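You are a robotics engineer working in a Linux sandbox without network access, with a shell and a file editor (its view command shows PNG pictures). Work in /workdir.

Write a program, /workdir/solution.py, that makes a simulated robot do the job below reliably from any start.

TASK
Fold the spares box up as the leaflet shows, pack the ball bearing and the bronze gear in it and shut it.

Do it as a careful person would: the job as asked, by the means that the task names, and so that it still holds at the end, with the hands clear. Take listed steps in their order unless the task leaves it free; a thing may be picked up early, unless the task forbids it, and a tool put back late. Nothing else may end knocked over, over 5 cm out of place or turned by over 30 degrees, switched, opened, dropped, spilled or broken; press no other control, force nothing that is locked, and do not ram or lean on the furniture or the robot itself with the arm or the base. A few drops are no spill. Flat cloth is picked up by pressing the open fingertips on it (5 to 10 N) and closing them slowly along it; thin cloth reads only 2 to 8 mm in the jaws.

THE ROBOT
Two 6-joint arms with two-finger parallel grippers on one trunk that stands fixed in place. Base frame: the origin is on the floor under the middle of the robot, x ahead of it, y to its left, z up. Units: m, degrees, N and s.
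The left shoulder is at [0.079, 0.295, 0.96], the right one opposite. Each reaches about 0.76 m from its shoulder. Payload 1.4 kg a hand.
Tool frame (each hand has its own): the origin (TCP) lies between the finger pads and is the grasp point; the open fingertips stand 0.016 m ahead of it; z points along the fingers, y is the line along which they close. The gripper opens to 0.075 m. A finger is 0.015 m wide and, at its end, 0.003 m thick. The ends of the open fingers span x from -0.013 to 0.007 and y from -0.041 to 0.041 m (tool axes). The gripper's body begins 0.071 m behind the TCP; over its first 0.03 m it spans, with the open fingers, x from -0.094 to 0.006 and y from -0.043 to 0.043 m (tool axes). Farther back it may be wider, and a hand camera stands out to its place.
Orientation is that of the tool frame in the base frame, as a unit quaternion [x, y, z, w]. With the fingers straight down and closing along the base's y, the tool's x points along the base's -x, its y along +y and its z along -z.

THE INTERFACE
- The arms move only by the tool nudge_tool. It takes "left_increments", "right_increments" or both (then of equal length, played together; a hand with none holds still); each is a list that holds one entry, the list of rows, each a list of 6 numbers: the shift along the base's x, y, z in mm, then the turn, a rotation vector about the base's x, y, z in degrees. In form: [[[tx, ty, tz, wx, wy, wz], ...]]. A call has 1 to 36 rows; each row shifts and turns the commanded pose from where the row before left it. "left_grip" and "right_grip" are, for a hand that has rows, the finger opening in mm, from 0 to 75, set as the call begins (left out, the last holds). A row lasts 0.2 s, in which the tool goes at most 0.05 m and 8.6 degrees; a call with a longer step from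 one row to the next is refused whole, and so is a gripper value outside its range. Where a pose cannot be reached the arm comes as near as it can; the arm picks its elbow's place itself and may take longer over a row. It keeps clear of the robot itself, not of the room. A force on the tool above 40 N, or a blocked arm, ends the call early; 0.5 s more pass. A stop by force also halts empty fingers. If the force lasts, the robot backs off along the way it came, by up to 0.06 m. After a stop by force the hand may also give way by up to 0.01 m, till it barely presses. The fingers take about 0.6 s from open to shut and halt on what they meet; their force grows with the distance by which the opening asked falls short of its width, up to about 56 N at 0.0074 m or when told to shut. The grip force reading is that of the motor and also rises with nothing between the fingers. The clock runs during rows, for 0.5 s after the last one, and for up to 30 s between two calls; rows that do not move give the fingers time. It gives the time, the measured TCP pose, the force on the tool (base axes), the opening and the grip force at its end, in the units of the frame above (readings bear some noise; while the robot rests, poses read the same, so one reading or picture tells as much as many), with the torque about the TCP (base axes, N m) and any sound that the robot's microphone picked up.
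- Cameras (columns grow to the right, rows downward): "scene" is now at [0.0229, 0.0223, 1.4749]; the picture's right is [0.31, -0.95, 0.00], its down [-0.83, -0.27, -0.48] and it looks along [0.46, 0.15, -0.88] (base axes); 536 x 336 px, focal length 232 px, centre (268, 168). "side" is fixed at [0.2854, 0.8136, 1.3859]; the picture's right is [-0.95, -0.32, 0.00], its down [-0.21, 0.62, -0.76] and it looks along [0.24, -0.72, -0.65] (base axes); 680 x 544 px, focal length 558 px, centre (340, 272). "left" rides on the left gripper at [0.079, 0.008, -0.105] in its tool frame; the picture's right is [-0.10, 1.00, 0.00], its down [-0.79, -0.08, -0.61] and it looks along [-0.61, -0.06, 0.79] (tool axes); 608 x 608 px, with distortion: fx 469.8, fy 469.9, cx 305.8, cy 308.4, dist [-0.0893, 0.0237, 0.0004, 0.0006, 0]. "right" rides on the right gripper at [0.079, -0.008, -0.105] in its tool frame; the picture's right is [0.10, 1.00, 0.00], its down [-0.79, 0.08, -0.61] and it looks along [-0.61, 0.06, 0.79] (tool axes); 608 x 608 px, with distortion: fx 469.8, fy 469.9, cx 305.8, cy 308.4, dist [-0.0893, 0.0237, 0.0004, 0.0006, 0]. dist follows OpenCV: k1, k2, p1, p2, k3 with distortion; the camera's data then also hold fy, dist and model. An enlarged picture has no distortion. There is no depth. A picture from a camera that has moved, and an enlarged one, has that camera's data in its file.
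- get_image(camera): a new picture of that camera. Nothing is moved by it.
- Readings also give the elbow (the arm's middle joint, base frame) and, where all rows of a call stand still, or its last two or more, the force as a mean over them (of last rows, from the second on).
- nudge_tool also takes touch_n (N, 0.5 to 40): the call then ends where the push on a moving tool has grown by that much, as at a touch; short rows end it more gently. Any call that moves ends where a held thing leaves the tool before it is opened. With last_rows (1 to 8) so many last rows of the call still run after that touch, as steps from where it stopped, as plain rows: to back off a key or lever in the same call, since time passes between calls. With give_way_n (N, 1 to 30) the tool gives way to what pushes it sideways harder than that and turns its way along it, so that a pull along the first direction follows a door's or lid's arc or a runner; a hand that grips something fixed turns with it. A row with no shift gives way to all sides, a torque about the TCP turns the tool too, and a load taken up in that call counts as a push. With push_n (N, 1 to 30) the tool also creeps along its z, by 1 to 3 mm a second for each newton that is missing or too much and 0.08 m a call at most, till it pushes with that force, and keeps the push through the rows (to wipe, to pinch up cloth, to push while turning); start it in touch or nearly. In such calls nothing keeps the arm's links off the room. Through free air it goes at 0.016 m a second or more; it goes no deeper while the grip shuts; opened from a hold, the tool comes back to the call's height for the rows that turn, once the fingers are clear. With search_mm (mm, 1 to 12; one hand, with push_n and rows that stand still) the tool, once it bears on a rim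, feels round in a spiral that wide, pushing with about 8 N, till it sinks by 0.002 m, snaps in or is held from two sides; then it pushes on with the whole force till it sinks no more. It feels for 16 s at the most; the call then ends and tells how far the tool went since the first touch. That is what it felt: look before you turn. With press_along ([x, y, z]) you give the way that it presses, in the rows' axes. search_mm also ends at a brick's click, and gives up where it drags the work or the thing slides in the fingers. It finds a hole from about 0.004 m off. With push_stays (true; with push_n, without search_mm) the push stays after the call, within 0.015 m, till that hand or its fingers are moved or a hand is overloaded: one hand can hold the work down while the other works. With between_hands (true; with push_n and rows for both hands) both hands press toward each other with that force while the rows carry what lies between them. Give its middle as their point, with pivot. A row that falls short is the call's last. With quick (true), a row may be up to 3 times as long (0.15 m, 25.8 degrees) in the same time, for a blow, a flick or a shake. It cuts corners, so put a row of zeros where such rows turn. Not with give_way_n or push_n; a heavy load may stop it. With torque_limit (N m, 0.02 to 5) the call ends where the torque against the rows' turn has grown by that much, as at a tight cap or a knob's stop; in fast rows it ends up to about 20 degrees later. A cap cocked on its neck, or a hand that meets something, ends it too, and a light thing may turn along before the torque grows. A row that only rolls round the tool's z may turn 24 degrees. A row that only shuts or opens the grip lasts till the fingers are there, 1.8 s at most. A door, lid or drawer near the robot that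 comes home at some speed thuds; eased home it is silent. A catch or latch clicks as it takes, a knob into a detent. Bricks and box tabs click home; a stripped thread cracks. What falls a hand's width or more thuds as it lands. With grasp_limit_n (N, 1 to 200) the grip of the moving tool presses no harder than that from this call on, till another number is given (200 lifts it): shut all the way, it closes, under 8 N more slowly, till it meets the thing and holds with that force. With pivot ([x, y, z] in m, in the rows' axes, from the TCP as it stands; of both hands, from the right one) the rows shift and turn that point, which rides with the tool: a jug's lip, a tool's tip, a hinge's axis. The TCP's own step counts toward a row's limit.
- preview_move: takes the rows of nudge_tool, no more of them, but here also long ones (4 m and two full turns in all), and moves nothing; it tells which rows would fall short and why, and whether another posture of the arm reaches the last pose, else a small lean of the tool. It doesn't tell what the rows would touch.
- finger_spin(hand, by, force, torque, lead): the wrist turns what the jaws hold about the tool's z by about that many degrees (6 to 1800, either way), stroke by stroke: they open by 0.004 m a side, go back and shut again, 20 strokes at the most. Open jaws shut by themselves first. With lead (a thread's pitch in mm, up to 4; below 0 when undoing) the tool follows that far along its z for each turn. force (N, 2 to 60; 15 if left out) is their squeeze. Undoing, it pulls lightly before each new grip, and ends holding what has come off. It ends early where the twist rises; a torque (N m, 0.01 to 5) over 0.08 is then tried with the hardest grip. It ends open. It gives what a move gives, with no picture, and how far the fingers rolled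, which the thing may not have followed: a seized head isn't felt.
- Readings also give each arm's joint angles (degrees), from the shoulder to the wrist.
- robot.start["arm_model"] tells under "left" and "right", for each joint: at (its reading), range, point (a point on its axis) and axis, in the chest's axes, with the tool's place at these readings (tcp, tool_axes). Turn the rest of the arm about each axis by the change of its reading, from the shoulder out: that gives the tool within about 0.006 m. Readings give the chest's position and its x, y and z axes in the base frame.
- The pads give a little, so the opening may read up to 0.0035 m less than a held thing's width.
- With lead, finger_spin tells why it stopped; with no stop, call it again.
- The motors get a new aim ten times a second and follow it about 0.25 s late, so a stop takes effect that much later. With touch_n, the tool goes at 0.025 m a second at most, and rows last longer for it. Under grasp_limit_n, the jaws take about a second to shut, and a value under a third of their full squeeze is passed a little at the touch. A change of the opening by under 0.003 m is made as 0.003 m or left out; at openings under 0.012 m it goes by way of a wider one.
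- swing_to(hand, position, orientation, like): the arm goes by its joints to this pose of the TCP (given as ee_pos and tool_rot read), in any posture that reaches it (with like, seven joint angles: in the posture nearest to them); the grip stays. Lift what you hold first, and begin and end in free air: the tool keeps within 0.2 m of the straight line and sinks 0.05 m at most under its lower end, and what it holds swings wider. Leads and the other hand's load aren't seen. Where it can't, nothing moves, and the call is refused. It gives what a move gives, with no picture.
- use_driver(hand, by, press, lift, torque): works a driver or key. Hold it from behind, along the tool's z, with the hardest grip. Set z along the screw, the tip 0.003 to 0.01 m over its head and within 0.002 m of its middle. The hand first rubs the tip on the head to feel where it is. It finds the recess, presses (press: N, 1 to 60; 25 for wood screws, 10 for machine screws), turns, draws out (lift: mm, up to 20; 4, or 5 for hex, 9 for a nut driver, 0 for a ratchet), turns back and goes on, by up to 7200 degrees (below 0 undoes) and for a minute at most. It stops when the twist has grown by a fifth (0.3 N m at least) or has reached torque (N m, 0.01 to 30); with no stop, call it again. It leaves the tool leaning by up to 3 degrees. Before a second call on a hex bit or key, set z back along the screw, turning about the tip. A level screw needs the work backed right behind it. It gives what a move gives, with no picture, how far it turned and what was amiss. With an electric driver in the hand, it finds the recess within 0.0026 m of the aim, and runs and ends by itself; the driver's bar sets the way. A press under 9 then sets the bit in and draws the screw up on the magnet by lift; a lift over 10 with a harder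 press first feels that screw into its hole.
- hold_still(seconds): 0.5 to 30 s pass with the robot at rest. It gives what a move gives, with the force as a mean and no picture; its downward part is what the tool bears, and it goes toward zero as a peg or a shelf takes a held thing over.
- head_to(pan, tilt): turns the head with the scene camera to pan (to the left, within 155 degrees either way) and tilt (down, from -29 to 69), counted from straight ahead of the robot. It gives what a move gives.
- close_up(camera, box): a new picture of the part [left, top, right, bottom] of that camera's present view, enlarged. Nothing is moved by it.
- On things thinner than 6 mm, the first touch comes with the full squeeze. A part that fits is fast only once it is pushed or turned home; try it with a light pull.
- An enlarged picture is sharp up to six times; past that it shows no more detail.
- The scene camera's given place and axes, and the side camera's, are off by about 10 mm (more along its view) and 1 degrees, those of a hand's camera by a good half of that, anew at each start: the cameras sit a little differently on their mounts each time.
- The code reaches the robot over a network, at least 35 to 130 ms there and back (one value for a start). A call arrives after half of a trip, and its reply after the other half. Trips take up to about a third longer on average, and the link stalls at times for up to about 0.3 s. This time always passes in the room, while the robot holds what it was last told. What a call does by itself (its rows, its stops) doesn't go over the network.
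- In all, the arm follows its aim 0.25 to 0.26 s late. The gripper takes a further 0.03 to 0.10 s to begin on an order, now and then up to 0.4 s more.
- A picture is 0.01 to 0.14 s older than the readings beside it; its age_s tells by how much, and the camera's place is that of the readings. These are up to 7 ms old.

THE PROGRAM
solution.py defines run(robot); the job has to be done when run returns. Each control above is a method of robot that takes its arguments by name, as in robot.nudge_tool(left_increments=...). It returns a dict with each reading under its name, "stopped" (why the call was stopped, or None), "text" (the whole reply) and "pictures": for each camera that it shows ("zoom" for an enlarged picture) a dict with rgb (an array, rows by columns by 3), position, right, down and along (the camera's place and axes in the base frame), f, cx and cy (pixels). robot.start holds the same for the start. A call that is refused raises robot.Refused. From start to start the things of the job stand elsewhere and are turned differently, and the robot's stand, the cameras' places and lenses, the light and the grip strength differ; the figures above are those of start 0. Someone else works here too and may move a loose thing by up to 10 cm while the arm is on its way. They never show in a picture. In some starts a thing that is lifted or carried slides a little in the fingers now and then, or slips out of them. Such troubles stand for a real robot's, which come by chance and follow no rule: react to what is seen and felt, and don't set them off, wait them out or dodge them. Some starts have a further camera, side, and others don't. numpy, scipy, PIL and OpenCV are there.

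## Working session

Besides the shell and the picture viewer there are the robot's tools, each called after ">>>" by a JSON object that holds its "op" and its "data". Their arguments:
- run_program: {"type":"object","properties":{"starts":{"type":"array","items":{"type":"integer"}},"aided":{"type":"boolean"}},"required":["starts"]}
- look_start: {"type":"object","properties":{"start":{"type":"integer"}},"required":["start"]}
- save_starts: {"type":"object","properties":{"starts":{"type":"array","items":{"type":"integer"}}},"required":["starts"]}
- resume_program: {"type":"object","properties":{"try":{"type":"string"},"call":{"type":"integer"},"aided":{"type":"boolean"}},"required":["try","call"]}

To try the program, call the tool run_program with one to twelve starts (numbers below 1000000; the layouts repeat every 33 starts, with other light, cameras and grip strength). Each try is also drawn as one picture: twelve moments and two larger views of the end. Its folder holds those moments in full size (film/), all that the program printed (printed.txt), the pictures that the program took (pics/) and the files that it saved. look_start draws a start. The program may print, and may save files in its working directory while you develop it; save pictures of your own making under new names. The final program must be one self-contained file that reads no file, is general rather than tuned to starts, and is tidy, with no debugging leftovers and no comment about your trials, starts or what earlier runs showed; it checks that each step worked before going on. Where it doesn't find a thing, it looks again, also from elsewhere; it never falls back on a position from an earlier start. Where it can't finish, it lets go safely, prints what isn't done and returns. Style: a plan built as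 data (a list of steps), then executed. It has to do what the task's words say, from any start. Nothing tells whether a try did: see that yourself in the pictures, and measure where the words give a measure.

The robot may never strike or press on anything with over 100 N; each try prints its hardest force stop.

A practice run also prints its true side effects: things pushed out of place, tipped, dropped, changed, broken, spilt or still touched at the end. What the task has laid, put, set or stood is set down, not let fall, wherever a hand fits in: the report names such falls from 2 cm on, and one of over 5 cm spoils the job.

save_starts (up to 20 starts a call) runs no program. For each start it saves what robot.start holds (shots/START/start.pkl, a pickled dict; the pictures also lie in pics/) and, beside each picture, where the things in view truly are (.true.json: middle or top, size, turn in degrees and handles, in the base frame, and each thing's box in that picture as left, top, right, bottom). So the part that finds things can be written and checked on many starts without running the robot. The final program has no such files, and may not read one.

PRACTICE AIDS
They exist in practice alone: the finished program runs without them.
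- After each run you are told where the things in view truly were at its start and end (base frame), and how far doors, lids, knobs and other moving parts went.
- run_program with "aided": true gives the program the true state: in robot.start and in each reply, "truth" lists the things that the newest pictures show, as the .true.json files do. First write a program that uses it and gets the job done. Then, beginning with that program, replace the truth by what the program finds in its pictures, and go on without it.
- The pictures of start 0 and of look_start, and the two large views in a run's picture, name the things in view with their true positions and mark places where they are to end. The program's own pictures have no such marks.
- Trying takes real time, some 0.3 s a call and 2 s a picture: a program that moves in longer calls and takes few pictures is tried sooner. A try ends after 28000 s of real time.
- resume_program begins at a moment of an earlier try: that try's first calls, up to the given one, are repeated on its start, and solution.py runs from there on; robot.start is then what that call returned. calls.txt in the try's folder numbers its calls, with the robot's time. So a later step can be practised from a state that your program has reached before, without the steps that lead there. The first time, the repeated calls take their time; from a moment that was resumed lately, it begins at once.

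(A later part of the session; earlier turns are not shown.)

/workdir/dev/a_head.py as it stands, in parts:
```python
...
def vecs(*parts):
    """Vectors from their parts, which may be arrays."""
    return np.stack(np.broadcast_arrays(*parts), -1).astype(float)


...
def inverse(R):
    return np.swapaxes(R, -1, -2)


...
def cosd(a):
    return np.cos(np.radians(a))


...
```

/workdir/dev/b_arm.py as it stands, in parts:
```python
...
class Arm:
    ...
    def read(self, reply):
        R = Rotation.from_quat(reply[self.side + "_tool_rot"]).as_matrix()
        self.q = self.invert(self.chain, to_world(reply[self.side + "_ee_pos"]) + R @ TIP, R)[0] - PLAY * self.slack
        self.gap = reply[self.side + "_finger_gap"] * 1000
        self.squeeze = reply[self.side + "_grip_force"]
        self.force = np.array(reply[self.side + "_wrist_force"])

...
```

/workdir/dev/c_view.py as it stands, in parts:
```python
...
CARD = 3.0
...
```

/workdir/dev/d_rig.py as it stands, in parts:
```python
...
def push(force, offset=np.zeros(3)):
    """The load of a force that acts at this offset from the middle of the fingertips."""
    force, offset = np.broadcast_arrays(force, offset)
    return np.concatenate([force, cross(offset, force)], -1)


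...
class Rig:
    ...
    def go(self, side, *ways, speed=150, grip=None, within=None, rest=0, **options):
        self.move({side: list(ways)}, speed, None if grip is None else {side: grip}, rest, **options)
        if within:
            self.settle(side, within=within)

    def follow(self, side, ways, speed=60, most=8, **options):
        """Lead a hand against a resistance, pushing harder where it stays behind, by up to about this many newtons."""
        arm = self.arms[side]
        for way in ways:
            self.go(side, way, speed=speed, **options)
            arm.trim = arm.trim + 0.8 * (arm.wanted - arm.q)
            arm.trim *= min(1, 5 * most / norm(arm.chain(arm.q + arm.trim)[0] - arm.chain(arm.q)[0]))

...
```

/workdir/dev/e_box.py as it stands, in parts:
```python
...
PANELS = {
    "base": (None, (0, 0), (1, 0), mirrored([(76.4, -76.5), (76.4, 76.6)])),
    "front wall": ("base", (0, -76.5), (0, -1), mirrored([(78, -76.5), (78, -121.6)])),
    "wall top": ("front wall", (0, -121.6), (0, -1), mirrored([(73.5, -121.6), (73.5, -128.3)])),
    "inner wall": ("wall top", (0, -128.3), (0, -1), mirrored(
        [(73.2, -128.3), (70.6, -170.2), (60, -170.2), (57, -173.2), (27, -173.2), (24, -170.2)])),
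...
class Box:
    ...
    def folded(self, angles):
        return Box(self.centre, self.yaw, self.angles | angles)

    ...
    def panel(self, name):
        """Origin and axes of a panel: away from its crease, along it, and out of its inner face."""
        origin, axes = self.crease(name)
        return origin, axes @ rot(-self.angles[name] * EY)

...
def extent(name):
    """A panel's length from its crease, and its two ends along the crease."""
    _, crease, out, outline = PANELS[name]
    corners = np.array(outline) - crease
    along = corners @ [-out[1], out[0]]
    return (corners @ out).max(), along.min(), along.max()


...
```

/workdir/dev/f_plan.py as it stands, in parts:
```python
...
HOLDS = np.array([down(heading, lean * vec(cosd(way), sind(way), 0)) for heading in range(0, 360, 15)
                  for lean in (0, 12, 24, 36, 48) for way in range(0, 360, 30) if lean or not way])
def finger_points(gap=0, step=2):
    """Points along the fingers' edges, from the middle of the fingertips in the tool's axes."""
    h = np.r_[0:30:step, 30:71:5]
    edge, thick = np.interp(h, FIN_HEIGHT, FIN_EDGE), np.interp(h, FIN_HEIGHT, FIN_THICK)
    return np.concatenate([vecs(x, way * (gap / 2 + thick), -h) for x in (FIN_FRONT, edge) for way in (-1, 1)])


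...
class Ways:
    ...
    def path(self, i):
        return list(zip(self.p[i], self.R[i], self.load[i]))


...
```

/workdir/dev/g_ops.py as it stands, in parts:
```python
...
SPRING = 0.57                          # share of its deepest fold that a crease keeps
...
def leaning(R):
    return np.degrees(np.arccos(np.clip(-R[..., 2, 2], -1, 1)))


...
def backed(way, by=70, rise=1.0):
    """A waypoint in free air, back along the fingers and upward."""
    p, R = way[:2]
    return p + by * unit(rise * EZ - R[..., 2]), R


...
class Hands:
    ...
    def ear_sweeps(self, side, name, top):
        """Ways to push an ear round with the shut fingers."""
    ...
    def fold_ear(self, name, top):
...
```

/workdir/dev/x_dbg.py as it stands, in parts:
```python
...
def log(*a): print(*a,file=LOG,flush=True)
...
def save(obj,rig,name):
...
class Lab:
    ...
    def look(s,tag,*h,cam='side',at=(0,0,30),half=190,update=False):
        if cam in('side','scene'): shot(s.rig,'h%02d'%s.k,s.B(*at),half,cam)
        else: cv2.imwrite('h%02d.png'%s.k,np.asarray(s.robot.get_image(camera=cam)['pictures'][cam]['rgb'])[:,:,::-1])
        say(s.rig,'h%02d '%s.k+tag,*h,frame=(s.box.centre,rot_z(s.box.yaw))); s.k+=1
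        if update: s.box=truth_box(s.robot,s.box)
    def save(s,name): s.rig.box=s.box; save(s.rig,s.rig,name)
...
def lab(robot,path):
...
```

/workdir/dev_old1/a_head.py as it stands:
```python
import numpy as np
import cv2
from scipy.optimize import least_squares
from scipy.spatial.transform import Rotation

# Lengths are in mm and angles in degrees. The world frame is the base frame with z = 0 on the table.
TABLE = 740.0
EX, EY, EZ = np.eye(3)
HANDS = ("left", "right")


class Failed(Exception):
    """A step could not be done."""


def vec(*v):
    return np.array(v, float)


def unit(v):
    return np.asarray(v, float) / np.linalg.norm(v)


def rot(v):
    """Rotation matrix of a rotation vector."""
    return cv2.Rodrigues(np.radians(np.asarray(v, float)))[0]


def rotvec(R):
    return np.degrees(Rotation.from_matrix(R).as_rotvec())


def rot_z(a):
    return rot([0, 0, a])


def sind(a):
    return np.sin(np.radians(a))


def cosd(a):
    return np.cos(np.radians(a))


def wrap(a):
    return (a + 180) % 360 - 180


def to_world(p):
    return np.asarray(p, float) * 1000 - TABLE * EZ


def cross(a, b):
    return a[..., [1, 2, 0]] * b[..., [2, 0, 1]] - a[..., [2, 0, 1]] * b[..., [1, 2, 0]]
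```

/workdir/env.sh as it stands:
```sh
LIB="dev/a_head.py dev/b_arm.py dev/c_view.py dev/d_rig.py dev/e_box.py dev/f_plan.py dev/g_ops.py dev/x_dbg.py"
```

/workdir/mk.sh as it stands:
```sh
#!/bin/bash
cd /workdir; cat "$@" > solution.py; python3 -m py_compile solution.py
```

```bash
cd /workdir; cat dev/g_ops.py
```

```text
# ---------------------------------------------------------------- paths on the card

SPRING = 0.57                          # share of its deepest fold that a crease keeps
MOMENT = 1.4                           # N mm that a crease resists with, per mm of its length
DRAG = 11                              # N with which the card is pressed to slide it
SLIDING = 56                           # angle between a panel and the hand's level from which its edge slides on the pad
FRONT_EARS = ["left front ear", "right front ear"]


def other(side):
    return HANDS[1 - HANDS.index(side)]


def leaning(R):
    return np.degrees(np.arccos(np.clip(-R[..., 2, 2], -1, 1)))


def grid(*ranges):
    return [a.ravel().astype(float) for a in np.meshgrid(*ranges)]


def stacked(ways):
    """Waypoints, each given for many paths, as arrays over the paths and their waypoints."""
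    count = max(len(way[0]) for way in ways)
    return [np.stack([np.broadcast_to((*way, NO_LOAD)[k], (count, *shape)) for way in ways], 1)
            for k, shape in enumerate([(3,), (3, 3), (6,)])]


def backed(way, by=70, rise=1.0):
    """A waypoint in free air, back along the fingers and upward."""
    p, R = way[:2]
    return p + by * unit(rise * EZ - R[..., 2]), R


def crease_moment(name):
    _, low, high = extent(name)
    return MOMENT * (high - low)


def carried(name):
    """A panel and all that hang on it."""
    return [name] + [panel for child in PANELS if PANELS[child][0] == name for panel in carried(child)]


def lowest_corner(R):
    """The lower corner of a fingertip, from its middle."""
    return R[..., 0] * np.where(R[..., 2, :1] > 0, FIN_EDGE[0], FIN_FRONT)


def spanning(box, name, s, level, angle, force=0, rise=0, shift=0):
    """Waypoints of jaws that span a panel from its crease to its edge, one finger on the card and one beside it,
    and turn with it."""
    origin, axes = box.crease(name)
    turn = rot(-angle * axes[:, 1])
    R = turn @ rot(np.degrees(2.7 / span(name)) * axes[:, 1]) @ level
    middle = vecs(span(name) / 2, s, 0.1) @ axes.T - lowest_corner(level)[..., 2:] * EZ
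    p = origin + middle @ turn.T + rise * EZ + shift * axes[:, 0]
    if not angle:
        return p, R, push(-force * EZ, lowest_corner(R))
    bending = np.r_[0, 0, 0, -min(angle / 13, 1) * crease_moment(name) * axes[:, 1]]
    return p, R, push(-force * EZ - axes[:, 0], (vecs(0, s, 0) @ axes.T - middle @ turn.T + lowest_corner(R)) * [1, 1, 0] - (p * EZ)) + bending


def pinching(box, name, s, level, inset, roll, gap, force=0, rise=0):
    """Waypoints of open jaws whose inner finger stands so far inside a crease, while the outer one is rolled up."""
    origin, axes = box.crease(name)
    R = rot(-roll * axes[:, 1]) @ level
    across = R[..., 1] * np.sign(R[..., 1] @ axes[:, 0])[..., None] * gap / 2
    corner = lowest_corner(R)
    p = origin + vecs(-inset, s, CARD / 2 + 2.5 * sind(roll) + rise) @ axes.T + across - corner[..., 2:] * EZ
    return p, R, push(-force * EZ, corner - across) + np.r_[0, 0, 0, -min(roll / 20, 1) * crease_moment(name) * axes[:, 1]] * (force > 0)


def span(name):
    return 42 if name == "inner wall" else extent(name)[0]


def stroke(length, start, most):
    """Stages (inset, roll, opening, the panel's angle) in which jaws draw a panel up from its angle of rest.

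    While the panel meets the outer finger steeply its edge sticks, and the hand rolls with it; then the edge slides."""
    inset = 68 - length * cosd(start)
    stages = [(inset, 0, 68, start)]
    rolls = np.arange(0, most + 0.1, 0.5)
    while stages[-1][1] < most - 3 and stages[-1][3] - stages[-1][1] < SLIDING:
        inset, gap = stages[-1][0] - 0.8, stages[-1][2] - 3.05
        slants = np.degrees(np.arcsin(np.minimum(sind(start) + inset / length * sind(rolls), 0.99)))
        k = np.abs(length * cosd(slants) + inset * cosd(rolls) - gap).argmin()
        stages.append((inset, rolls[k], gap, rolls[k] + slants[k]))
    while SLIDING - 4 < stages[-1][3] - stages[-1][1] < 74:
        inset, roll, gap, _ = stages[-1]
        roll, gap = min(roll + 6, most), gap - 5.5
        stages.append((inset, roll, gap, roll + np.degrees(np.arccos((gap - inset * cosd(roll)) / length))))
    return stages


def clamping(box, name, r, s, slant, flip):
    """Jaws round a panel, their tips r from its crease and s along it; slant turns the fingers in its plane."""
    origin, axes = box.panel(name)
    R = hand_axes(-vecs(cosd(slant), sind(slant), 0), vecs(-flip * sind(slant), flip * cosd(slant), 0))
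    return origin + vecs(r, s, 0) @ axes.T, axes @ R


def pushing(box, name, overlap, s, R, gap, about):
    """Waypoints at which the (inner) finger reaches so far over a panel's edge and pushes on its outer face to fold
    the crease named by about; and how far off the panel's line it pushes."""
    origin, axes = box.panel(name)
    hinge, ground = box.crease(about)
    length = span(name)
    steep = np.radians(max(80 - np.degrees(np.arctan2(axes[2, 0], axes[2, 2])) % 360 + 360 * (axes[2, 0] < 0 < axes[2, 2]), 0))
    v, u = vec(np.cos(steep), 0, np.sin(steep)) @ axes.T, vec(-np.sin(steep), 0, np.cos(steep)) @ axes.T
    points = finger_points(0, 1)
    if gap:
        points[:, 1] = np.minimum(points[:, 1], 0) - gap / 2
    mirror = vecs(1, np.sign(R[..., 1] @ cross(axes[:, 1], EZ) + 1e-9), 1)
    points = points * mirror[:, None] @ inverse(R)
    tip = turned(R, mirror * [0, -gap / 2, 0])

    def depth(overlap):
        over = overlap[..., None] - (points - tip[:, None]) @ v
        depths = np.maximum(over * np.tan(steep), -3 * over) - (points - tip[:, None]) @ u
        return depths.min(1), points[np.arange(len(R)), depths.argmin(1)]

    overlap = np.broadcast_to(overlap, len(R))
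    deep, contact = depth(overlap)
    p = origin + vecs(length, s, -CARD / 2) @ axes.T - overlap[:, None] * v + deep[:, None] * u - tip
    lever = p + contact - hinge
    lever -= axes[:, 1] * (lever @ axes[:, 1])[:, None]
    normal = unit(u + v * ((depth(overlap + 3)[0] - depth(overlap - 3)[0]) / 6)[:, None])
    force = crease_moment(about) * cross(lever, axes[:, 1]) / dot(lever, lever)[:, None]
    return (p, R, push(force, contact)), np.degrees(np.arccos(np.clip(-dot(normal, unit(lever)), -1, 1)))


class Hands:
    def __init__(self, rig, box):
        self.rig, self.box = rig, box
        self.back_x = 680

    def room(self, points):
        x, z = points[..., 0], points[..., 2]
        body = np.hypot(np.maximum(x - 175, 0), np.maximum(z - 145, 0))
        return np.minimum(self.back_x + 0.4 * z - x, body)

    def ways(self, side, ways, gaps, boxes, touched, **options):
        return Ways(self.rig.arms[side], self.room, *stacked(ways), gaps, boxes, touched, **options)

    def park(self, *sides):
        self.rig.travel({side: self.rig.arms[side].solve(*PARKED[side]) for side in sides or HANDS})

    def enter(self, side, way, gap):
        self.rig.travel({side: self.rig.arms[side].solve(*way[:2])}, {side: gap})

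    def alone(self, works):
        """The better hand for a job: rating, hand, path and the path's number."""
        choices = [(ways.score[0], ways.side, ways.path(0), ways.index[0]) for ways in map(works, HANDS) if len(ways.score)]
        return max(choices, key=lambda choice: choice[0], default=(-9, None, None, None))

    def pair(self, holds, works):
        """The same with the other hand holding; its path comes last."""
        choices = []
        for worker in map(works, HANDS):
            holder = holds(other(worker.side)) if len(worker.score) else None
            if holder and len(holder.score):
                score, i, k = best_pair(holder, worker)
                choices.append((score, worker.side, worker.path(k), worker.index[k], holder.path(i)))
        return max(choices, key=lambda choice: choice[0], default=(-9, None, None, None, None))

    # ---- holding the card down

    def holds(self, side, spots, boxes, force=15):
        """Ways to press shut fingers on one of these spots of the base."""
        R = np.tile(HOLDS, (len(spots), 1, 1))
        corner = lowest(R)
        p = np.repeat([self.box.at("base", x, y, CARD) for x, y in spots], len(HOLDS), 0) - corner
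        way = p, R, push(-force * EZ, corner)
        return self.ways(side, [backed(way)] + [way] * len(boxes) + [backed(way)], 0, boxes[:1] + boxes + boxes[-1:], (),
                         merit=1.2 - leaning(R) / 80)

    def press(self, side, path):
        p, R, load = path[1]
        self.enter(side, path[0], 0)
        self.rig.go(side, (p + 5 * EZ, R), within=2)
        self.rig.go(side, (p, R), (p, R, load), speed=14)

    def lift(self, side, path):
        p, R = self.rig.arms[side].pose()
        self.rig.go(side, (p, path[-1][1]), (p + 8 * EZ, path[-1][1]), path[-1])
        self.park(side)

    def between(self, centre, yaw, count=4):
        """The box on its way to another place."""
        return [Box(self.box.centre[:2] + t * (centre - self.box.centre[:2]), self.box.yaw + t * wrap(yaw - self.box.yaw),
                    self.box.angles) for t in np.linspace(0, 1, count)]

    def drags(self, side, centre, yaw, spots):
        """Ways to press the open fingers on the card and slide it to another place."""
        spot, heading, lean = grid(range(len(spots)), np.arange(0, 360, 15), np.arange(-30, 31, 10))
        boxes = self.between(centre, yaw)
        level = rot_z(heading) @ rot(vecs(0, lean, 0)) @ down(0)
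        places = np.c_[spots, [CARD] * len(spots)][spot.astype(int)] - lowest_corner(level)
        ways = [(box.centre + places @ rot_z(box.yaw).T, rot_z(box.yaw) @ level) for box in boxes]
        slide = 0.33 * (ways[-1][0] - ways[0][0]) / (norm(ways[-1][0] - ways[0][0]) + 15)[:, None]
        pressed = [(p, R, push(DRAG * (slide * (k > 0) - EZ), lowest_corner(R))) for k, (p, R) in enumerate(ways)]
        return self.ways(side, [backed(ways[0])] + pressed + [backed(ways[-1])], 75, boxes[:1] + boxes + boxes[-1:], (),
                         merit=1.25 - np.abs(lean) / 80 - spot / 20, keep=1)

    def drag(self, centre, yaw, spots=((0, 0),)):
        score, side, path, _ = self.alone(lambda side: self.drags(side, vec(*centre), yaw, spots))
        log('drag', side, '%.2f' % score, desc(path))
        rig = self.rig
        self.enter(side, path[0], 75)
        rig.go(side, (path[1][0] + 5 * EZ, path[1][1]), within=2)
        rig.go(side, path[1][:2], path[1], speed=14)
        rig.go(side, *path[2:-1], speed=50)
        p, R = rig.arms[side].pose()
        rig.go(side, (p, R, push(-DRAG * EZ)), (p, R), (p + 8 * EZ, R), path[-1])
        self.park(side)

    # ---- picking a flat panel off the table

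    @staticmethod
    def middle(name):
        return 13 * PANELS[name][2][0] * ("wing" in name)

    def pinch_holds(self, name):
        """Places along a crease, and level hands that close across it."""
        s, heading, lean = grid((0,) if name == "inner wall" else (0, 22, -22), (90, -90), (-8, -4, 0, 4, 8))
        level = self.box.crease(name)[1] @ rot(vecs(lean, 0, 0)) @ rot_z(heading) @ down(0)
        return s + self.middle(name), level, 1.2 - np.abs(lean) / 25 - np.abs(s) / 200

    def pinches(self, side, name, top):
        s, level, merit = self.pinch_holds(name)
        ways = [spanning(self.box, name, s, level, angle, force) for angle, force in ((0, 14), (top / 2, 10), (top, 5))]
        boxes = [self.box.folded({name: angle}) for angle in (0, 0, top / 2, top, top / 2)]
        return self.ways(side, [backed(ways[0])] + ways + [backed(ways[0], 80)], span(name) + vec(10, 0, 0, 0, 20), boxes,
                         carried(name) + FRONT_EARS * (name == "inner wall"), merit=merit, keep=1)

    def tighten(self, side, least, steps):
        """Shut the jaws in their smallest steps till they squeeze."""
        arm = self.rig.arms[side]
        for _ in range(steps):
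            if arm.squeeze < least:
                self.rig.grip(side, arm.opening - 3.05, rows=2)
        return arm.squeeze > 2

    def lift_edge(self, side, name, s, level, top):
        """Pinch a flat panel between a finger pressed on it and one at its edge, and turn it up. Tells if it held."""
        rig, arm, gap = self.rig, self.rig.arms[side], span(name)

        def at(angle, force=0, **more):
            return spanning(self.box, name, s, level, angle, force, **more)

        rig.go(side, at(0, rise=4, shift=-3), within=1.5, grip=gap + 18, grasp_limit_n=200)
        try:
            rig.go(side, at(0, shift=-3), at(0, 9, shift=-3), speed=12)
            for opening in gap + vec(12.6, 7.3, 2):
                rig.go(side, at(0, 9, shift=-5), grip=opening)
            shift = (arm.pose()[0] - at(0)[0]) @ self.box.crease(name)[1][:, 0]
            rig.go(side, at(0, 20, shift=shift), speed=12); t = ['%.1f g%.1f S%.0f' % (shift, arm.gap, arm.squeeze)]
            held = self.tighten(side, 4, 3); t.append('g%.1f S%.0f' % (arm.gap, arm.squeeze))
            for angle, force, least in ((2, 20, 11), (13, 19, 7), (28, 17, 5), (top, 27 - top / 3, 0)):
                if held:
                    rig.go(side, at(angle, force, shift=shift), speed=30); t.append('%d: g%.1f S%.0f' % (angle, arm.gap, arm.squeeze))
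                    held = self.tighten(side, least, 1); t[-1] += '>%.0f' % arm.squeeze
            log('   edge', ' | '.join(t))
        except Failed as e:
            held = False; log('   edge', e)
        p, R = arm.pose()
        rig.go(side, (p + 3 * EZ, R), rest=1, grip=gap + 6)
        rig.go(side, (p + 14 * EZ, R), at(0, rise=32), grip=gap + 10)
        return held

    def draw_up(self, side, name, s, level, most):
        """Press one finger inside the crease of a panel that stands off the table, and draw it up with the other."""
        rig, arm = self.rig, self.rig.arms[side]
        stages = stroke(span(name), self.box.angles[name], most)

        def at(inset, roll, gap, force=0, rise=0):
            return pinching(self.box, name, s, level, inset, roll, gap, force, rise)

        inset, _, gap, start = stages[0]
        rig.go(side, at(inset + 1, 0, gap + 7, rise=span(name) * sind(start) + 10), grip=gap + 7)
        rig.go(side, at(inset + 1, 0, gap + 7, rise=4), within=1.5)
        t = []
        try:
            rig.go(side, at(inset + 1, 0, gap + 7), at(inset + 1, 0, gap + 7, 18), speed=12)
            rig.go(side, at(inset, 0, gap + 2, 18), grip=gap + 2)
            if start < 40:
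                self.tighten(side, 1.5, 2)
            more = min(arm.opening - gap, 0) if start < 40 else 0; t = ['%.0f: want %.1f g%.1f S%.0f' % (start, gap, arm.gap, arm.squeeze)]
            for inset, roll, gap, angle in stages[1:]:
                rig.go(side, at(inset + more, roll, gap + more, min(18, 27 - roll / 3)), grip=gap + more if arm.squeeze < 9 else None, speed=50)
                if DEBUG: rig.robot.get_image(camera=side); b = truth_box(rig.robot, self.box); p, R = arm.pose(); o, ax = b.crease(name); t.append('r%d th%d/%d a%d/%d S%.0f' % (roll, angle, b.angles[name], inset, (o - p + R[:, 1] * np.sign(R[:, 1] @ ax[:, 0]) * arm.gap / 2) @ ax[:, 0], arm.squeeze))
            self.spy('drawn', side)
            for _, _, gap, _ in stages[-2:0:-2]:
                if gap < inset + span(name) * cosd(SPRING * angle):
                    rig.go(side, at(inset + more, roll, gap + more, 14), grip=gap + more)
        except Failed as e:
            t.append(str(e))
        log('   draw', ' | '.join(t))
        gap = min(inset + span(name) * cosd(SPRING * angle) + 9, 75)
        rig.go(side, at(inset, roll / 2, gap, 8), grip=gap)
        rig.go(side, at(inset, 0, gap), at(inset, 0, gap, rise=span(name) + 8))

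    def pinch(self, name, rest):
        for roll in (52, 44, 38, 33):
            score, side, path, i = self.alone(lambda side: self.pinches(side, name, roll))
            if score > 0.5:
                break
        log('pinch', name, side, roll, '%.2f' % score, desc(path[1:2]))
        s, level = [part[i] for part in self.pinch_holds(name)[:2]]
        self.enter(side, path[0], span(name) + 18)
        for _ in range(8):
            if self.box.angles[name] < 20:
                self.lift_edge(side, name, s, level, roll)
            else:
                self.draw_up(side, name, s, level, roll)
            self.see('stroke')
            if self.box.angles[name] > rest:
                break
        self.rig.go(side, path[-1])
        self.park(side)

    # ---- folding a panel that the jaws hold

    def twists(self, side, name, top):
        """Ways to grip a panel, fold it to this angle and bring it back to where it will rest."""
        r, s, flip, slant = grid(extent(name)[0] * vec(0.45, 0.6), self.middle(name) + vec(0, 22, -22), (1, -1), np.arange(-40, 41, 8))
        angles = *np.linspace(min(90, self.box.angles[name] + 25), top, 4), (top + SPRING * top) / 2, SPRING * top
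        boxes = [self.box.folded({name: angle}) for angle in angles]
        ways = [clamping(box, name, r, s, slant, flip) for box in boxes]
        load = np.r_[-6 * EZ, -crease_moment(name) * boxes[0].crease(name)[1][:, 1]]
        ways = [backed(ways[0]), ways[0]] + [(*way, load) for way in ways[1:-1]] + [ways[-1], backed(ways[-1])]
        return self.ways(side, ways, [50] + [3] * len(boxes) + [30], [self.box] + boxes + boxes[-1:], carried(name),
                         merit=1.25 - np.abs(s - self.middle(name)) / 200 - np.abs(slant) / 120, keep=1)

    def twist(self, name, tops):
        for top in tops:
            score, side, path, _ = self.alone(lambda side: self.twists(side, name, top))
            if score > 0.4:
                break
        log('twist', name, side, top, '%.2f' % score, desc(path[1:2]))
        rig = self.rig
        self.enter(side, path[0], 55)
        rig.go(side, path[1], within=1.5)
        rig.grip(side, 0, grasp_limit_n=200)
        rig.go(side, *path[2:-3], speed=40)
        self.spy('top')
        rig.go(side, *path[-3:-1], speed=60)
        rig.grip(side, 30)
        rig.go(side, path[-1])
        self.park(side)

    def carries(self, side, name, centre, yaw):
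        """Ways to grip a standing wall and slide the box by it to another place."""
        r, s, flip, slant = grid((extent(name)[0] * 0.45,), (0, 25, -25), (1, -1), np.arange(-32, 33, 8))
        boxes = self.between(centre, yaw)
        ways = [clamping(box, name, r, s, slant, flip) for box in boxes]
        ways = [backed(ways[0]), ways[0]] + [(*way, push(-2 * EZ)) for way in ways[1:]] + [backed(ways[-1])]
        return self.ways(side, ways, [40] + [3] * len(boxes) + [30], boxes[:1] + boxes + boxes[-1:], carried(name),
                         merit=1.25 - np.abs(s) / 200 - np.abs(slant) / 120, keep=1)

    def carry(self, names, centre, yaw):
        score, side, path, _ = max((self.alone(lambda side: self.carries(side, name, vec(*centre), yaw)) for name in names),
                                   key=lambda choice: choice[0])
        log('carry', side, '%.2f' % score)
        self.enter(side, path[0], 40)
        self.rig.go(side, path[1], within=1.5)
        self.rig.grip(side, 0, grasp_limit_n=200)
        self.rig.go(side, *path[2:-1], speed=70)
        self.rig.grip(side, 30)
        self.rig.go(side, path[-1])
        self.park(side)

    # ---- pushing panels over

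    def ear_sweeps(self, side, name, top):
        """Ways to push an ear round with the shut fingers."""
        boxes = [self.box.folded({name: angle}) for angle in np.linspace(self.box.angles[name] - 12, top, 7)]
        ways, merit = [], [1.3 - leaning(HOLDS) / 100]
        for box in boxes:
            origin, axes = box.panel(name)
            up = np.sign(axes[2, 1])
            points = finger_points(0, 3) @ inverse(HOLDS) @ axes
            lead = np.where(points[..., 1] * up < 20, points[..., 2], -99)
            weight = np.exp(0.7 * (lead - lead.max(1, keepdims=True)))
            contact = (points * weight[..., None]).sum(1) / weight.sum(1)[:, None]
            p = origin + vecs(29 - contact[:, 0], 0, -CARD / 2 - lead.max(1)) @ axes.T
            ways.append((p, HOLDS, push(2 * axes[:, 2])))
            merit.append((22 - np.abs(contact[:, 0])) / 10)
        return self.ways(side, [backed(ways[0], 60, 3), ways[0][:2]] + ways[1:] + [backed(ways[-1], 60, 3)], 0,
                         [self.box] * 2 + boxes[1:] + [self.box.folded({name: SPRING * top})], [name], merit=np.min(merit, 0))

    def fold_ear(self, name, top):
        y = np.sign(PANELS[name][1][1])
        spots = [(x, -y * far) for x in (0, 40, -40) for far in (40, 100)]
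        score, side, path, _, hold = self.pair(lambda side: self.holds(side, spots, [self.box]), lambda side: self.ear_sweeps(side, name, top))
        log('ear', name, side, '%.2f' % score, desc(path[1:2]), desc(hold))
        rig = self.rig
        self.press(other(side), hold)
        self.enter(side, path[0], 0)
        rig.go(side, path[1], within=2)
        rig.go(side, *path[2:-1], speed=50)
        self.spy('top', side)
        rig.go(side, path[-1])
        self.park(side)
        self.lift(other(side), hold)

    def front_rolls(self, side):
        """Ways to push the front wall up, roll the inner wall over the ears and shut the jaws on both."""
        start, bent = self.box.angles["front wall"], self.box.angles["wall top"] + self.box.angles["inner wall"]
        s, heading, slant, outward = grid((0, 10, -10), (90, -90), np.arange(-24, 25, 6), (22, 30, 38))
        axes = self.box.crease("front wall")[1]
        ways, boxes, gaps, merit = [], [], [], [1.25 - np.abs(slant) / 70 - np.abs(s) / 100]
        stages = [(start + t * (90 - start), bent + 7 * (t > 0), 0, 9 + 5 * t, 0, 15 + (1 - t) * (outward - 15), "front wall")
                  for t in (0, 0.2, 0.45, 0.7, 1)]
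        stages += [(91, max(58, bent + 15), 3, 14, 20, 15, "wall top"), (91, 90, 6, 15, 40, 15, "wall top"),
                   (90, 92, 30, 15, 38, 12, "inner wall"), (90, 90, 55, 14, 29, 8, "inner wall"),
                   (90, 90, 72, 14, 19, 4, "inner wall"), (90, 90, 90, 14, 9.7, 0, "inner wall")]
        for wall, top, inner, overlap, gap, lean, about in stages:
            box = self.box.folded({"front wall": wall, "wall top": top, "inner wall": inner})
            R = axes @ rot(vecs(0, lean, 0)) @ rot(vecs(slant, 0, 0)) @ rot_z(heading) @ down(0)
            way, wedge = pushing(box, "inner wall", overlap, s, R, gap, about)
            ways.append(way if 0 < len(ways) and inner < 40 else way[:2])
            boxes.append(box)
            gaps.append(gap)
            merit += [(wedge - 30) / 10] if len(ways) == 1 else []
            merit.append((way[0][:, 2] + lowest(R, gap)[:, 2]) / 2)
        before = ways[0][0] + 12 * axes[:, 0], ways[0][1]
        return self.ways(side, [backed(before), before] + ways + [backed(ways[-1])], [0, 0] + gaps + [34], boxes[:1] * 2 + boxes + boxes[-1:],
                         carried("front wall") + FRONT_EARS, merit=np.min(merit, 0)), gaps

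    def roll_front(self):
        spots = [(x, y) for x in (0, 30, -30) for y in (30, 50)]
        score, side, path, _, hold = self.pair(lambda side: self.holds(side, spots, [self.box]), lambda side: self.front_rolls(side)[0])
        log('roll', side, '%.2f' % score, desc(path[1:2]), desc(hold))
        rig, arm, gaps = self.rig, self.rig.arms[side], self.front_rolls(side)[1]
        self.press(other(side), hold)
        self.enter(side, path[0], 0)
        rig.go(side, path[1], within=1.5, grasp_limit_n=200)
        for way, gap in zip(path[2:-1], gaps[:-1] + [0]):
            rig.follow(side, [way], grip=gap)
            self.spy('g%d' % gap, side)
        arm.trim = np.zeros(6)
        rig.grip(side, 34)
        rig.go(side, path[-1])
        self.park(side)
        self.lift(other(side), hold)

    def lid_lifts(self, side):
        """Ways to raise the lid off the table by its upright flap."""
        r, s, flip, slant = grid((17,), (0, 22, -22), (1, -1), np.arange(-32, 33, 8))
        flap = self.box.angles["lid flap"]
        boxes = [self.box.folded({"back wall": wall, "lid flap": flap - bend}) for wall, bend in ((0, 0), (16, 6), (32, 12), (48, 18), (24, 0))]
        ways = [clamping(box, "lid flap", r, s, slant, flip) for box in boxes]
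        return self.ways(side, [backed(ways[0])] + ways + [backed(ways[-1])], [40] + [3] * len(boxes) + [30], boxes[:1] + boxes + boxes[-1:],
                         ["lid flap"], merit=1.25 - np.abs(s) / 200 - np.abs(slant) / 120)

    def lift_lid(self):
        spots = [(x, y) for x in (0, 30, -30) for y in (-10, -30)]
        score, side, path, _, hold = self.pair(lambda side: self.holds(side, spots, [self.box]), self.lid_lifts)
        log('lift lid', side, '%.2f' % score, desc(path[1:2]), desc(hold))
        rig = self.rig
        self.press(other(side), hold)
        self.enter(side, path[0], 40)
        rig.go(side, path[1], within=1.5)
        rig.grip(side, 0, grasp_limit_n=200)
        rig.go(side, *path[2:-2], speed=70)
        self.spy('top')
        rig.go(side, path[-2], speed=90)
        rig.grip(side, 30)
        rig.go(side, path[-1])
        self.park(side)
        self.lift(other(side), hold)

    def lid_sweeps(self, side, stages, slack):
        """Ways to push the lid through these angles of the back wall and the lid, and to leave it at the slack ones."""
        R, s = np.tile(HOLDS, (3, 1, 1)), np.repeat([0, 35, -35], len(HOLDS))
        boxes = [self.box.folded({"back wall": wall, "lid": lid}) for wall, lid in stages + slack]
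        pushes = [pushing(box, "lid", 18, s, R, 0, "lid" if box.angles["lid"] > 12 else "back wall") for box in boxes]
        ways = [way for way, _ in pushes]
        before, after = [(ways[k][0] - 14 * boxes[k].panel("lid")[1][:, 2] * [1, 1, k == -1 and slack[-1][1] > 45], R) for k in (0, -1)]
        merit = np.min([(pushes[0][1] - 36) / 10, 1.25 - np.abs(s) / 150], 0)
        return self.ways(side, [backed(before), before] + ways + [after, backed(after)], 0, boxes[:1] * 2 + boxes + boxes[-1:] * 2,
                         ["lid", "lid flap"], merit=merit)

    def sweep_lid(self, stages, slack):
        spots = [(x, y) for x in (0, 30, -30) for y in (-25, -45)]
        score, side, path, _, hold = self.pair(lambda side: self.holds(side, spots, [self.box]), lambda side: self.lid_sweeps(side, stages, slack))
        log('sweep lid', side, '%.2f' % score, desc(path[1:2]), desc(hold))
        rig = self.rig
        self.press(other(side), hold)
        self.enter(side, path[0], 0)
        rig.go(side, path[1], within=1.5)
        rig.go(side, *path[2:2 + len(stages)], speed=70)
        self.spy('top')
        rig.go(side, *path[2 + len(stages):], speed=90)
        self.park(side)
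        self.lift(other(side), hold)
```

```bash
cd /workdir; cat dev/c_view.py; ./L 80; ls runs | tail -5; ls runs/055_start6 | head -40
```

```text
# ---------------------------------------------------------------- pictures

class View:
    """A picture with its camera: place p and axes R (right, down, along) in the world."""

    def __init__(self, picture):
        self.rgb = np.asarray(picture["rgb"])
        self.p = to_world(picture["position"])
        self.R = Rotation.from_matrix(np.c_[picture["right"], picture["down"], picture["along"]]).as_matrix()
        self.f = vec(picture["f"], picture.get("fy") or picture["f"])
        self.centre = vec(picture["cx"], picture["cy"])
        self.dist = np.array(picture["dist"] if picture.get("dist") is not None else [0] * 5, float)
        self.smooth = cv2.GaussianBlur(self.rgb.astype(np.float32), (0, 0), 0.7)

    def pixels(self, X):
        """Pixels of points in the camera's frame."""
        depth = np.maximum(X[..., 2], 1)
        x, y = X[..., 0] / depth, X[..., 1] / depth
        k1, k2, p1, p2, _ = self.dist
        r = np.minimum(x * x + y * y, 1.5)
        g = 1 + k1 * r + k2 * r * r
        x, y = x * g + 2 * p1 * x * y + p2 * (r + 2 * x * x), y * g + p1 * (r + 2 * y * y) + 2 * p2 * x * y
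        return np.stack([x, y], -1) * self.f + self.centre

    def project(self, P):
        return self.pixels((P - self.p) @ self.R)

    def sample(self, uv, image=None):
        """Colours at these pixels; NaN outside the picture."""
        uv = np.clip(uv - 0.5, -50, 5000).astype(np.float32)
        return cv2.remap(self.smooth if image is None else image, uv[..., 0], uv[..., 1], cv2.INTER_LINEAR,
                         borderMode=cv2.BORDER_CONSTANT, borderValue=(np.nan,) * 4)


def blueness(rgb):
    return (rgb[..., 2] - rgb[..., 0]) / (rgb.sum(-1) + 30)


# Outline of the flat blank's right half in the box's frame: x to the right side, y toward the lid.
CARD = 3.0
OUTLINE = [[(0, -170.2), (24, -170.2)], [(27, -173.2), (57, -173.2)], [(61, -170.2), (70.6, -170.2), (73.5, -122.5)],
           [(79.9, -90), (79.9, -130.8), (109.5, -130.8), (119.3, -111), (119.3, -74)], [(121.3, -73), (121.3, 73)],
           [(119.3, 74), (119.3, 104.9), (109.3, 124.9), (79.9, 124.9)],
           [(72, 127.6), (81.1, 130.1), (90.1, 137.8), (99.2, 150.4), (108.4, 168), (108.4, 242.7), (72, 256.2)],
           [(66, 264.5), (55.1, 299), (0, 299)]]


def outline_points(step=3.0):
    """Points on the top face's outline, and the direction of the outline at each."""
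    points, ways = [], []
    for line in OUTLINE:
        for a, b in zip(np.array(line[:-1]), np.array(line[1:])):
            length, way = np.linalg.norm(b - a), unit(b - a)
            for t in np.linspace(2, length - 2, max(2, int(length / step))):
                x, y = a + t * way
                points += [(x, y, CARD), (-x, y, CARD)]
                ways += [(way[0], way[1], 0), (way[0], -way[1], 0)]
    return np.array(points), np.array(ways)


def find_edges(view, X, ways, reach):
    """Card-to-table edges near the outline points X (camera frame): pixels, normals, which were found."""
    uv = view.pixels(X)
    along = view.pixels(X + ways) - uv
    normal = np.c_[-along[:, 1], along[:, 0]] / (np.linalg.norm(along, axis=1)[:, None] + 1e-9)
    steps = np.arange(-reach - 6, reach + 6.1, 0.5)
    rgb = view.sample(uv[:, None] + steps[None, :, None] * normal[:, None])
    blue, tint = rgb[..., 2] - rgb[..., 0], blueness(rgb)
    plausible = (tint[:, 6:-18] > 0.08) & (np.minimum(tint[:, 18:-6], tint[:, 24:]) < -0.04)
    drop = np.where(plausible, np.nan_to_num(blue[:, 10:-14] - blue[:, 14:-10]), 0)
    best = np.argmax(drop * (1 - 0.3 * np.abs(steps[12:-12]) / reach), 1)
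    rows = np.arange(len(best))
    found = (drop[rows, best] > 10) & (X[:, 2] > 30) & (best > 0) & (best < drop.shape[1] - 1)
    shift = steps[12:-12][best]
    if reach <= 4:
        level = np.nan_to_num(blue - 0.5 * blue[rows, best + 5][:, None])
        away = np.where((level[:, :-1] > 0) & (level[:, 1:] <= 0), np.abs(steps[:-1] - shift[:, None]), 99)
        k = away.argmin(1)
        found &= away[rows, k] < 3
        shift = steps[k] + 0.5 * level[rows, k] / (level[rows, k] - level[rows, k + 1] + 1e-9)
    return uv + shift[:, None] * normal, normal, found


def locate_camera(view, points, ways, about, reaches=(40, 30, 20, 12, 8, 4, 3, 3)):
    """Move the view's camera till the outline (world frame) lies on the edges. Gives the fit's covariance or None."""
    for reach in reaches:
        target, normal, found = find_edges(view, (points - view.p) @ view.R, ways @ view.R, reach)
        if found.sum() < 40:
            return None
        target, normal = target[found], normal[found]
        sigma = max(reach / 5, 0.5)
        for _ in range(4):
            X = (points[found] - view.p) @ view.R
            uv = view.pixels(X)
            miss = ((target - uv) * normal).sum(1)
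            slope = np.stack([((view.pixels(X + 0.01 * e) - uv) * normal).sum(1) * 100 for e in np.eye(3)], 1)
            J = -np.c_[slope, np.radians(cross(X - about, slope))]
            weight = 1 / (sigma ** 2 + miss ** 2)
            H = J.T @ (J * weight[:, None]) + np.diag([1 / 10 ** 2] * 3 + [1 / 3 ** 2] * 3) * (10 if reach > 10 else 1)
            step = np.linalg.solve(H, J.T @ (weight * miss))
            pivot = view.p + view.R @ (about + step[:3])
            view.R = view.R @ rot(step[3:])
            view.p = pivot - view.R @ about
    close = np.abs(miss) < 1.2
    return np.linalg.inv(H) if close.sum() >= 60 and close.mean() > 0.7 else None


def find_fingertips(views, expected):
    """The two fingertips' ends in pictures of one hand camera: what stays dark while the background changes."""
    bright = np.max([v.smooth.max(2) for v in views], 0)
    tips = []
    for u, v in expected.astype(int):
        patch = cv2.resize(bright[v - 50:v + 70, u - 55:u + 55], None, fx=4, fy=4, interpolation=cv2.INTER_LINEAR)
        finger, ground = np.percentile(patch[-120:], 12), np.percentile(patch[:80], 30)
        count, labels, stats, _ = cv2.connectedComponentsWithStats((patch < (finger + ground) / 2).astype(np.uint8))
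        if count < 2:
            return None
        blob = labels == 1 + np.argmax(stats[1:, cv2.CC_STAT_AREA])
        top = np.flatnonzero(blob.sum(1) >= 6)[0]
        columns = np.flatnonzero(blob[min(top + 16, len(blob) - 1)])
        if top == 0 or not 25 < len(columns) < 70:
            return None
        tips.append((u - 55 + (columns.mean() + 0.5) / 4, v - 50 + top / 4))
    return np.array(tips)


/workdir/runs/055_start6
506 574 start box [368, 142, 1] 19.0 RS 76 LS 60 RBE -2 RFE -2?
carry left 1.07
523 598 carried box [397, 130, 2] 20.0 RS 74 LS 60 RBE -2 RFE -2?
twist left side left 142 1.01 hd -73 lean 32 az 119
531 610.8 h00 top box [408, 129, 1] 22.0 RS 74 LS 140 RBE -2 LBE -6 RFE -2 LFE -6
539 621 twisted box [398, 122, 2] 20.0 RS 74 LS 74 RBE -2 LBE -1 RFE -2? LFE -1
twist right side left 148 0.40 hd -70 lean  8 az 110
546 633.6 h01 top box [397, 121, 1] 20.0 RS 146 LS 73 RBE -18 LBE -1 RFE -17 LFE -1
554 645 twisted box [403, 125, 2] 19.0 RS 81 LS 73 RBE -7 LBE -1 RFE -7? LFE -1
carry left 1.28
567 664 carried box [418, 65, 2] 11.0 RS 81? LS 73 RBE -7 LBE -1 RFE -7? LFE -1
== saved sides at call 567
ear left front ear right 1.20 hd 135 lean 12 az-120 hd -15 lean  0 az-180
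578 691.1 h02 top R p[-71.  -86.1  24. ] e[-19.3 -18.1  -9.5] F[-1.  -6.3  1.2] g0.0 box [418, 65, 1] 11.0 RS 81 LS 92 RBE -7 LBE -1 RFE -7? LFE 33
586 707 ear box [418, 65, 2] 11.0 RS 81? LS 74 RBE -7 LBE -1 RFE -7? LFE 14
ear right front ear right 0.98 hd -32 lean 24 az 180 hd  30 lean  0 az-180
597 730.5 h03 top R p[ 76.8 -74.1  35.2] e[ 16.5 -11.7   7.7] F[-1.7 -4.3  1.3] g0.0 box [418, 65, 2] 11.0 RS 108 LS 74 RBE -7 LBE -1 RFE 3 LFE 14?
605 743 ear box [418, 65, 2] 11.0 RS 82? LS 74 RBE -7 LBE -1 RFE 3? LFE 14
ear left back ear left 1.21 hd-105 lean 12 az  60 hd -15 lean  0 az-180
615 768.3 h04 top L p[-79.2  81.5  26.8] e[-21.   13.3  -4.2] F[-2.6  4.9  2.6] g0.0 box [418, 65, 2] 11.0 RS 81 LS 93 RBE -7 LBE 24 RFE 3 LFE 14
623 783 ear box [419, 64, 2] 11.0 RS 81? LS 74 RBE -7 LBE 10 RFE 3? LFE 14
ear right back ear left 1.23 hd  75 lean  0 az-180 hd -60 lean  0 az-180
637 811.0 h05 top L p[61.5 61.5 27.6] e[ 4.9 -2.7 -0.3] F[-2.9  1.8  0.4] g0.0 box [419, 64, 2] 11.0 tilt 1 RS 78 LS 74 RBE 133 LBE 10 RFE 3 LFE 14 FW 1 BW -1
645 826 ear box [419, 64, 2] 11.0 RS 72? LS 74 RBE 69 LBE 10 RFE 3? LFE 14
== saved ears at call 645
646 825.5 h06 p box [419, 64, 2] 11.0 RS 72? LS 74 RBE 69 LBE 10 RFE 3? LFE 14
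051_start6
052_start6
053_start6
054_start6
055_start6
calls.txt
ears.pkl
film
film.png
h00.png
h01.png
h02.png
h03.png
h04.png
h05.png
h06.png
log.txt
pics
printed.txt
sides.pkl
solution.py
```

View /workdir/start0/pics/000_side.png

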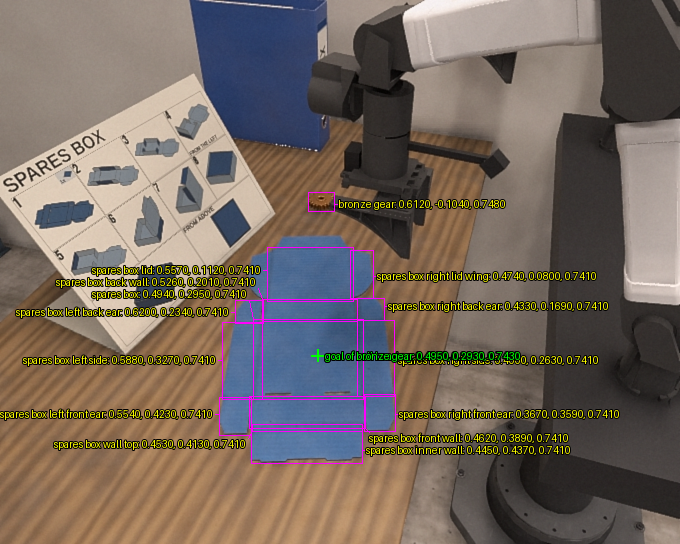

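```bash
cd /workdir; python3 - <<'E'
import re
s=open('dev/g_ops.py').read()
a=s.index('    def ear_sweeps'); b=s.index('    def fold_ear')
s=s[:a]+'''    def ear_sweeps(self, side, name, top):
        """Ways to push an ear round with the shut fingers, while its wall gives way to the push."""
        wall, start = PANELS[name][0], self.box.angles[name]
        boxes = [self.box.folded({name: start - 12})]
        boxes += [self.box.folded({name: angle, wall: self.box.angles[wall] + 15 * cosd(angle)})
                  for angle in np.linspace(start + 14, top, 6)]
        ways, merit = [], [1.3 - leaning(HOLDS) / 100]
        for box in boxes:
            origin, axes = box.panel(name)
            up = np.sign(axes[2, 1])
            points = finger_points(0, 3) @ inverse(HOLDS) @ axes
            lead = np.where(points[..., 1] * up < 20, points[..., 2], -99)
            weight = np.exp(0.7 * (lead - lead.max(1, keepdims=True)))
            contact = (points * weight[..., None]).sum(1) / weight.sum(1)[:, None]
            p = origin + vecs(extent(name)[0] - 16 - contact[:, 0], -2 * up, -CARD / 2 - lead.max(1)) @ axes.T
            ways.append((p, HOLDS, push(1.7 * axes[:, 2])))
            merit.append((22 - np.abs(contact[:, 0])) / 10)
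        return self.ways(side, [backed(ways[0], 60, 3), ways[0][:2]] + ways[1:] + [backed(ways[-1], 60, 3)], 0,
                         [self.box] * 2 + boxes[1:] + [self.box.folded({name: SPRING * top})], [name], merit=np.min(merit, 0))

'''+s[b:]
s=s.replace('''        rig.go(side, *path[2:-1], speed=50)
        self.spy('top', side)
        rig.go(side, path[-1])''','''        for way in path[2:-1]:
            rig.follow(side, [way], most=3)
            self.spy('top', side)
        rig.go(side, path[-1])''')
open('dev/g_ops.py','w').write(s)
E
cat > dev/h9.py <<'E'
DEBUG=1
def run(robot):
    L,H,see=lab(robot,'055_start6/sides')
    see('start')
    try:
        for n in('left front ear','right front ear','left back ear','right back ear'): H.fold_ear(n,135); see('ear')
        L.save('ears'); L.look('p')
    except Exception as e:
        import traceback; log('FAILED',traceback.format_exc()[-600:]); L.look('f')
E
. ./env.sh; ./mk.sh $LIB dev/h9.py
```

```text
(no output)
```

>>> {"op": "resume_program", "data": {"try": "055_start6", "call": 567, "aided": true}}

```text
start 6: the program ran to its end; ended at 868 s after 141 calls; force stops 0; side effects: none; picture: runs/056_start6/film.png
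truly, at the start (base frame, m): spares box middle [0.448, 0.044, 0.741], turned -16.0 degrees; ball bearing middle [0.58, -0.178, 0.749], turned -97.0 degrees; spares box inside top [0.449, 0.046, 0.743], turned -16.0 degrees; bronze gear middle [0.361, -0.182, 0.748], turned 30.0 degrees; spares box left side middle [0.353, 0.072, 0.741], turned to 0.0 degrees (shut 90.0, open 0.0); spares box left back ear middle [0.382, 0.167, 0.741], turned to 0.0 degrees (shut 90.0, open 0.0); spares box inner wall middle [0.406, -0.101, 0.741], turned to 0.0 degrees (shut 90.0, open 0.0); spares box left front ear middle [0.325, -0.026, 0.741], turned to -0.0 degrees (shut 90.0, open 0.0); spares box wall top middle [0.413, -0.076, 0.741], turned to -0.0 degrees (shut 90.0, open 0.0); spares box front wall middle [0.42, -0.051, 0.741], turned to -0.0 degrees (shut 90.0, open 0.0); spares box back wall middle [0.477, 0.139, 0.741], turned to -0.0 degrees (shut 90.0, open 0.0); spares box left lid wing middle [0.419, 0.257, 0.741], turned to 0.0 degrees (shut 90.0, open 0.0); spares box right front ear middle [0.515, -0.082, 0.741], turned to -0.0 degrees (shut 90.0, open 0.0); spares box lid middle [0.503, 0.229, 0.741], turned to 0.0 degrees (shut 90.0, open 0.0); spares box right side middle [0.544, 0.016, 0.741], turned to 0.0 degrees (shut 90.0, open 0.0); spares box right back ear middle [0.571, 0.111, 0.741], turned to 0.0 degrees (shut 90.0, open 0.0)
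truly, at the end (base frame, m): spares box middle [0.418, 0.065, 0.742], turned 11.0 degrees; ball bearing middle [0.58, -0.178, 0.749], turned -97.0 degrees; spares box inside top [0.417, 0.067, 0.743], turned 11.0 degrees; bronze gear middle [0.361, -0.182, 0.748], turned 30.0 degrees; spares box lid flap middle [0.363, 0.342, 0.742], turned to 0.0 degrees (shut 90.0, open 0.0); spares box left lid wing middle [0.292, 0.24, 0.742], turned to 0.1 degrees (shut 90.0, open 0.0); spares box lid middle [0.38, 0.254, 0.741], turned to 0.1 degrees (shut 90.0, open 0.0); spares box left back ear middle [0.342, 0.13, 0.772], turned to 77.5 degrees (shut 90.0, open 0.0); spares box right lid wing middle [0.467, 0.275, 0.742], turned to 0.4 degrees (shut 90.0, open 0.0); spares box back wall middle [0.399, 0.162, 0.742], turned to -0.1 degrees (shut 90.0, open 0.0); spares box right back ear middle [0.459, 0.153, 0.769], turned to 77.1 degrees (shut 90.0, open 0.0); black thumb nut middle [0.395, 0.573, 0.747], turned -90.0 degrees; priming bung middle [0.33, 0.605, 0.756], turned -90.0 degrees; spares box left side middle [0.335, 0.048, 0.763], turned to 68.4 degrees (shut 90.0, open 0.0); pump vane middle [0.465, 0.568, 0.758], turned 0.0 degrees; spares box inner wall middle [0.447, -0.083, 0.742], turned to 0.6 degrees (shut 90.0, open 0.0)
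truly, parts that move: spares box left side turns from 90 (shut) to 0 (open) degrees: 0 at the start, 0 to 139.9 on the way, 68.4 at the end; spares box left back ear turns from 90 (shut) to 0 (open) degrees: 0 at the start, -6.1 to 150.5 on the way, 77.5 at the end; spares box inner wall turns from 90 (shut) to 0 (open) degrees: 0 at the start, -0.1 to 0.7 on the way, 0.6 at the end; spares box left front ear turns from 90 (shut) to 0 (open) degrees: -0 at the start, -6 to 145 on the way, 75.1 at the end; spares box wall top turns from 90 (shut) to 0 (open) degrees: -0 at the start, -0.1 to 0.4 on the way, 0.4 at the end; spares box front wall turns from 90 (shut) to 0 (open) degrees: -0 at the start, -5.6 to 2.6 on the way, 0.2 at the end; spares box back wall turns from 90 (shut) to 0 (open) degrees: -0 at the start, -1.6 to 2.7 on the way, -0.1 at the end; spares box left lid wing turns from 90 (shut) to 0 (open) degrees: 0 at the start, 0 to 0.1 on the way, 0.1 at the end
```

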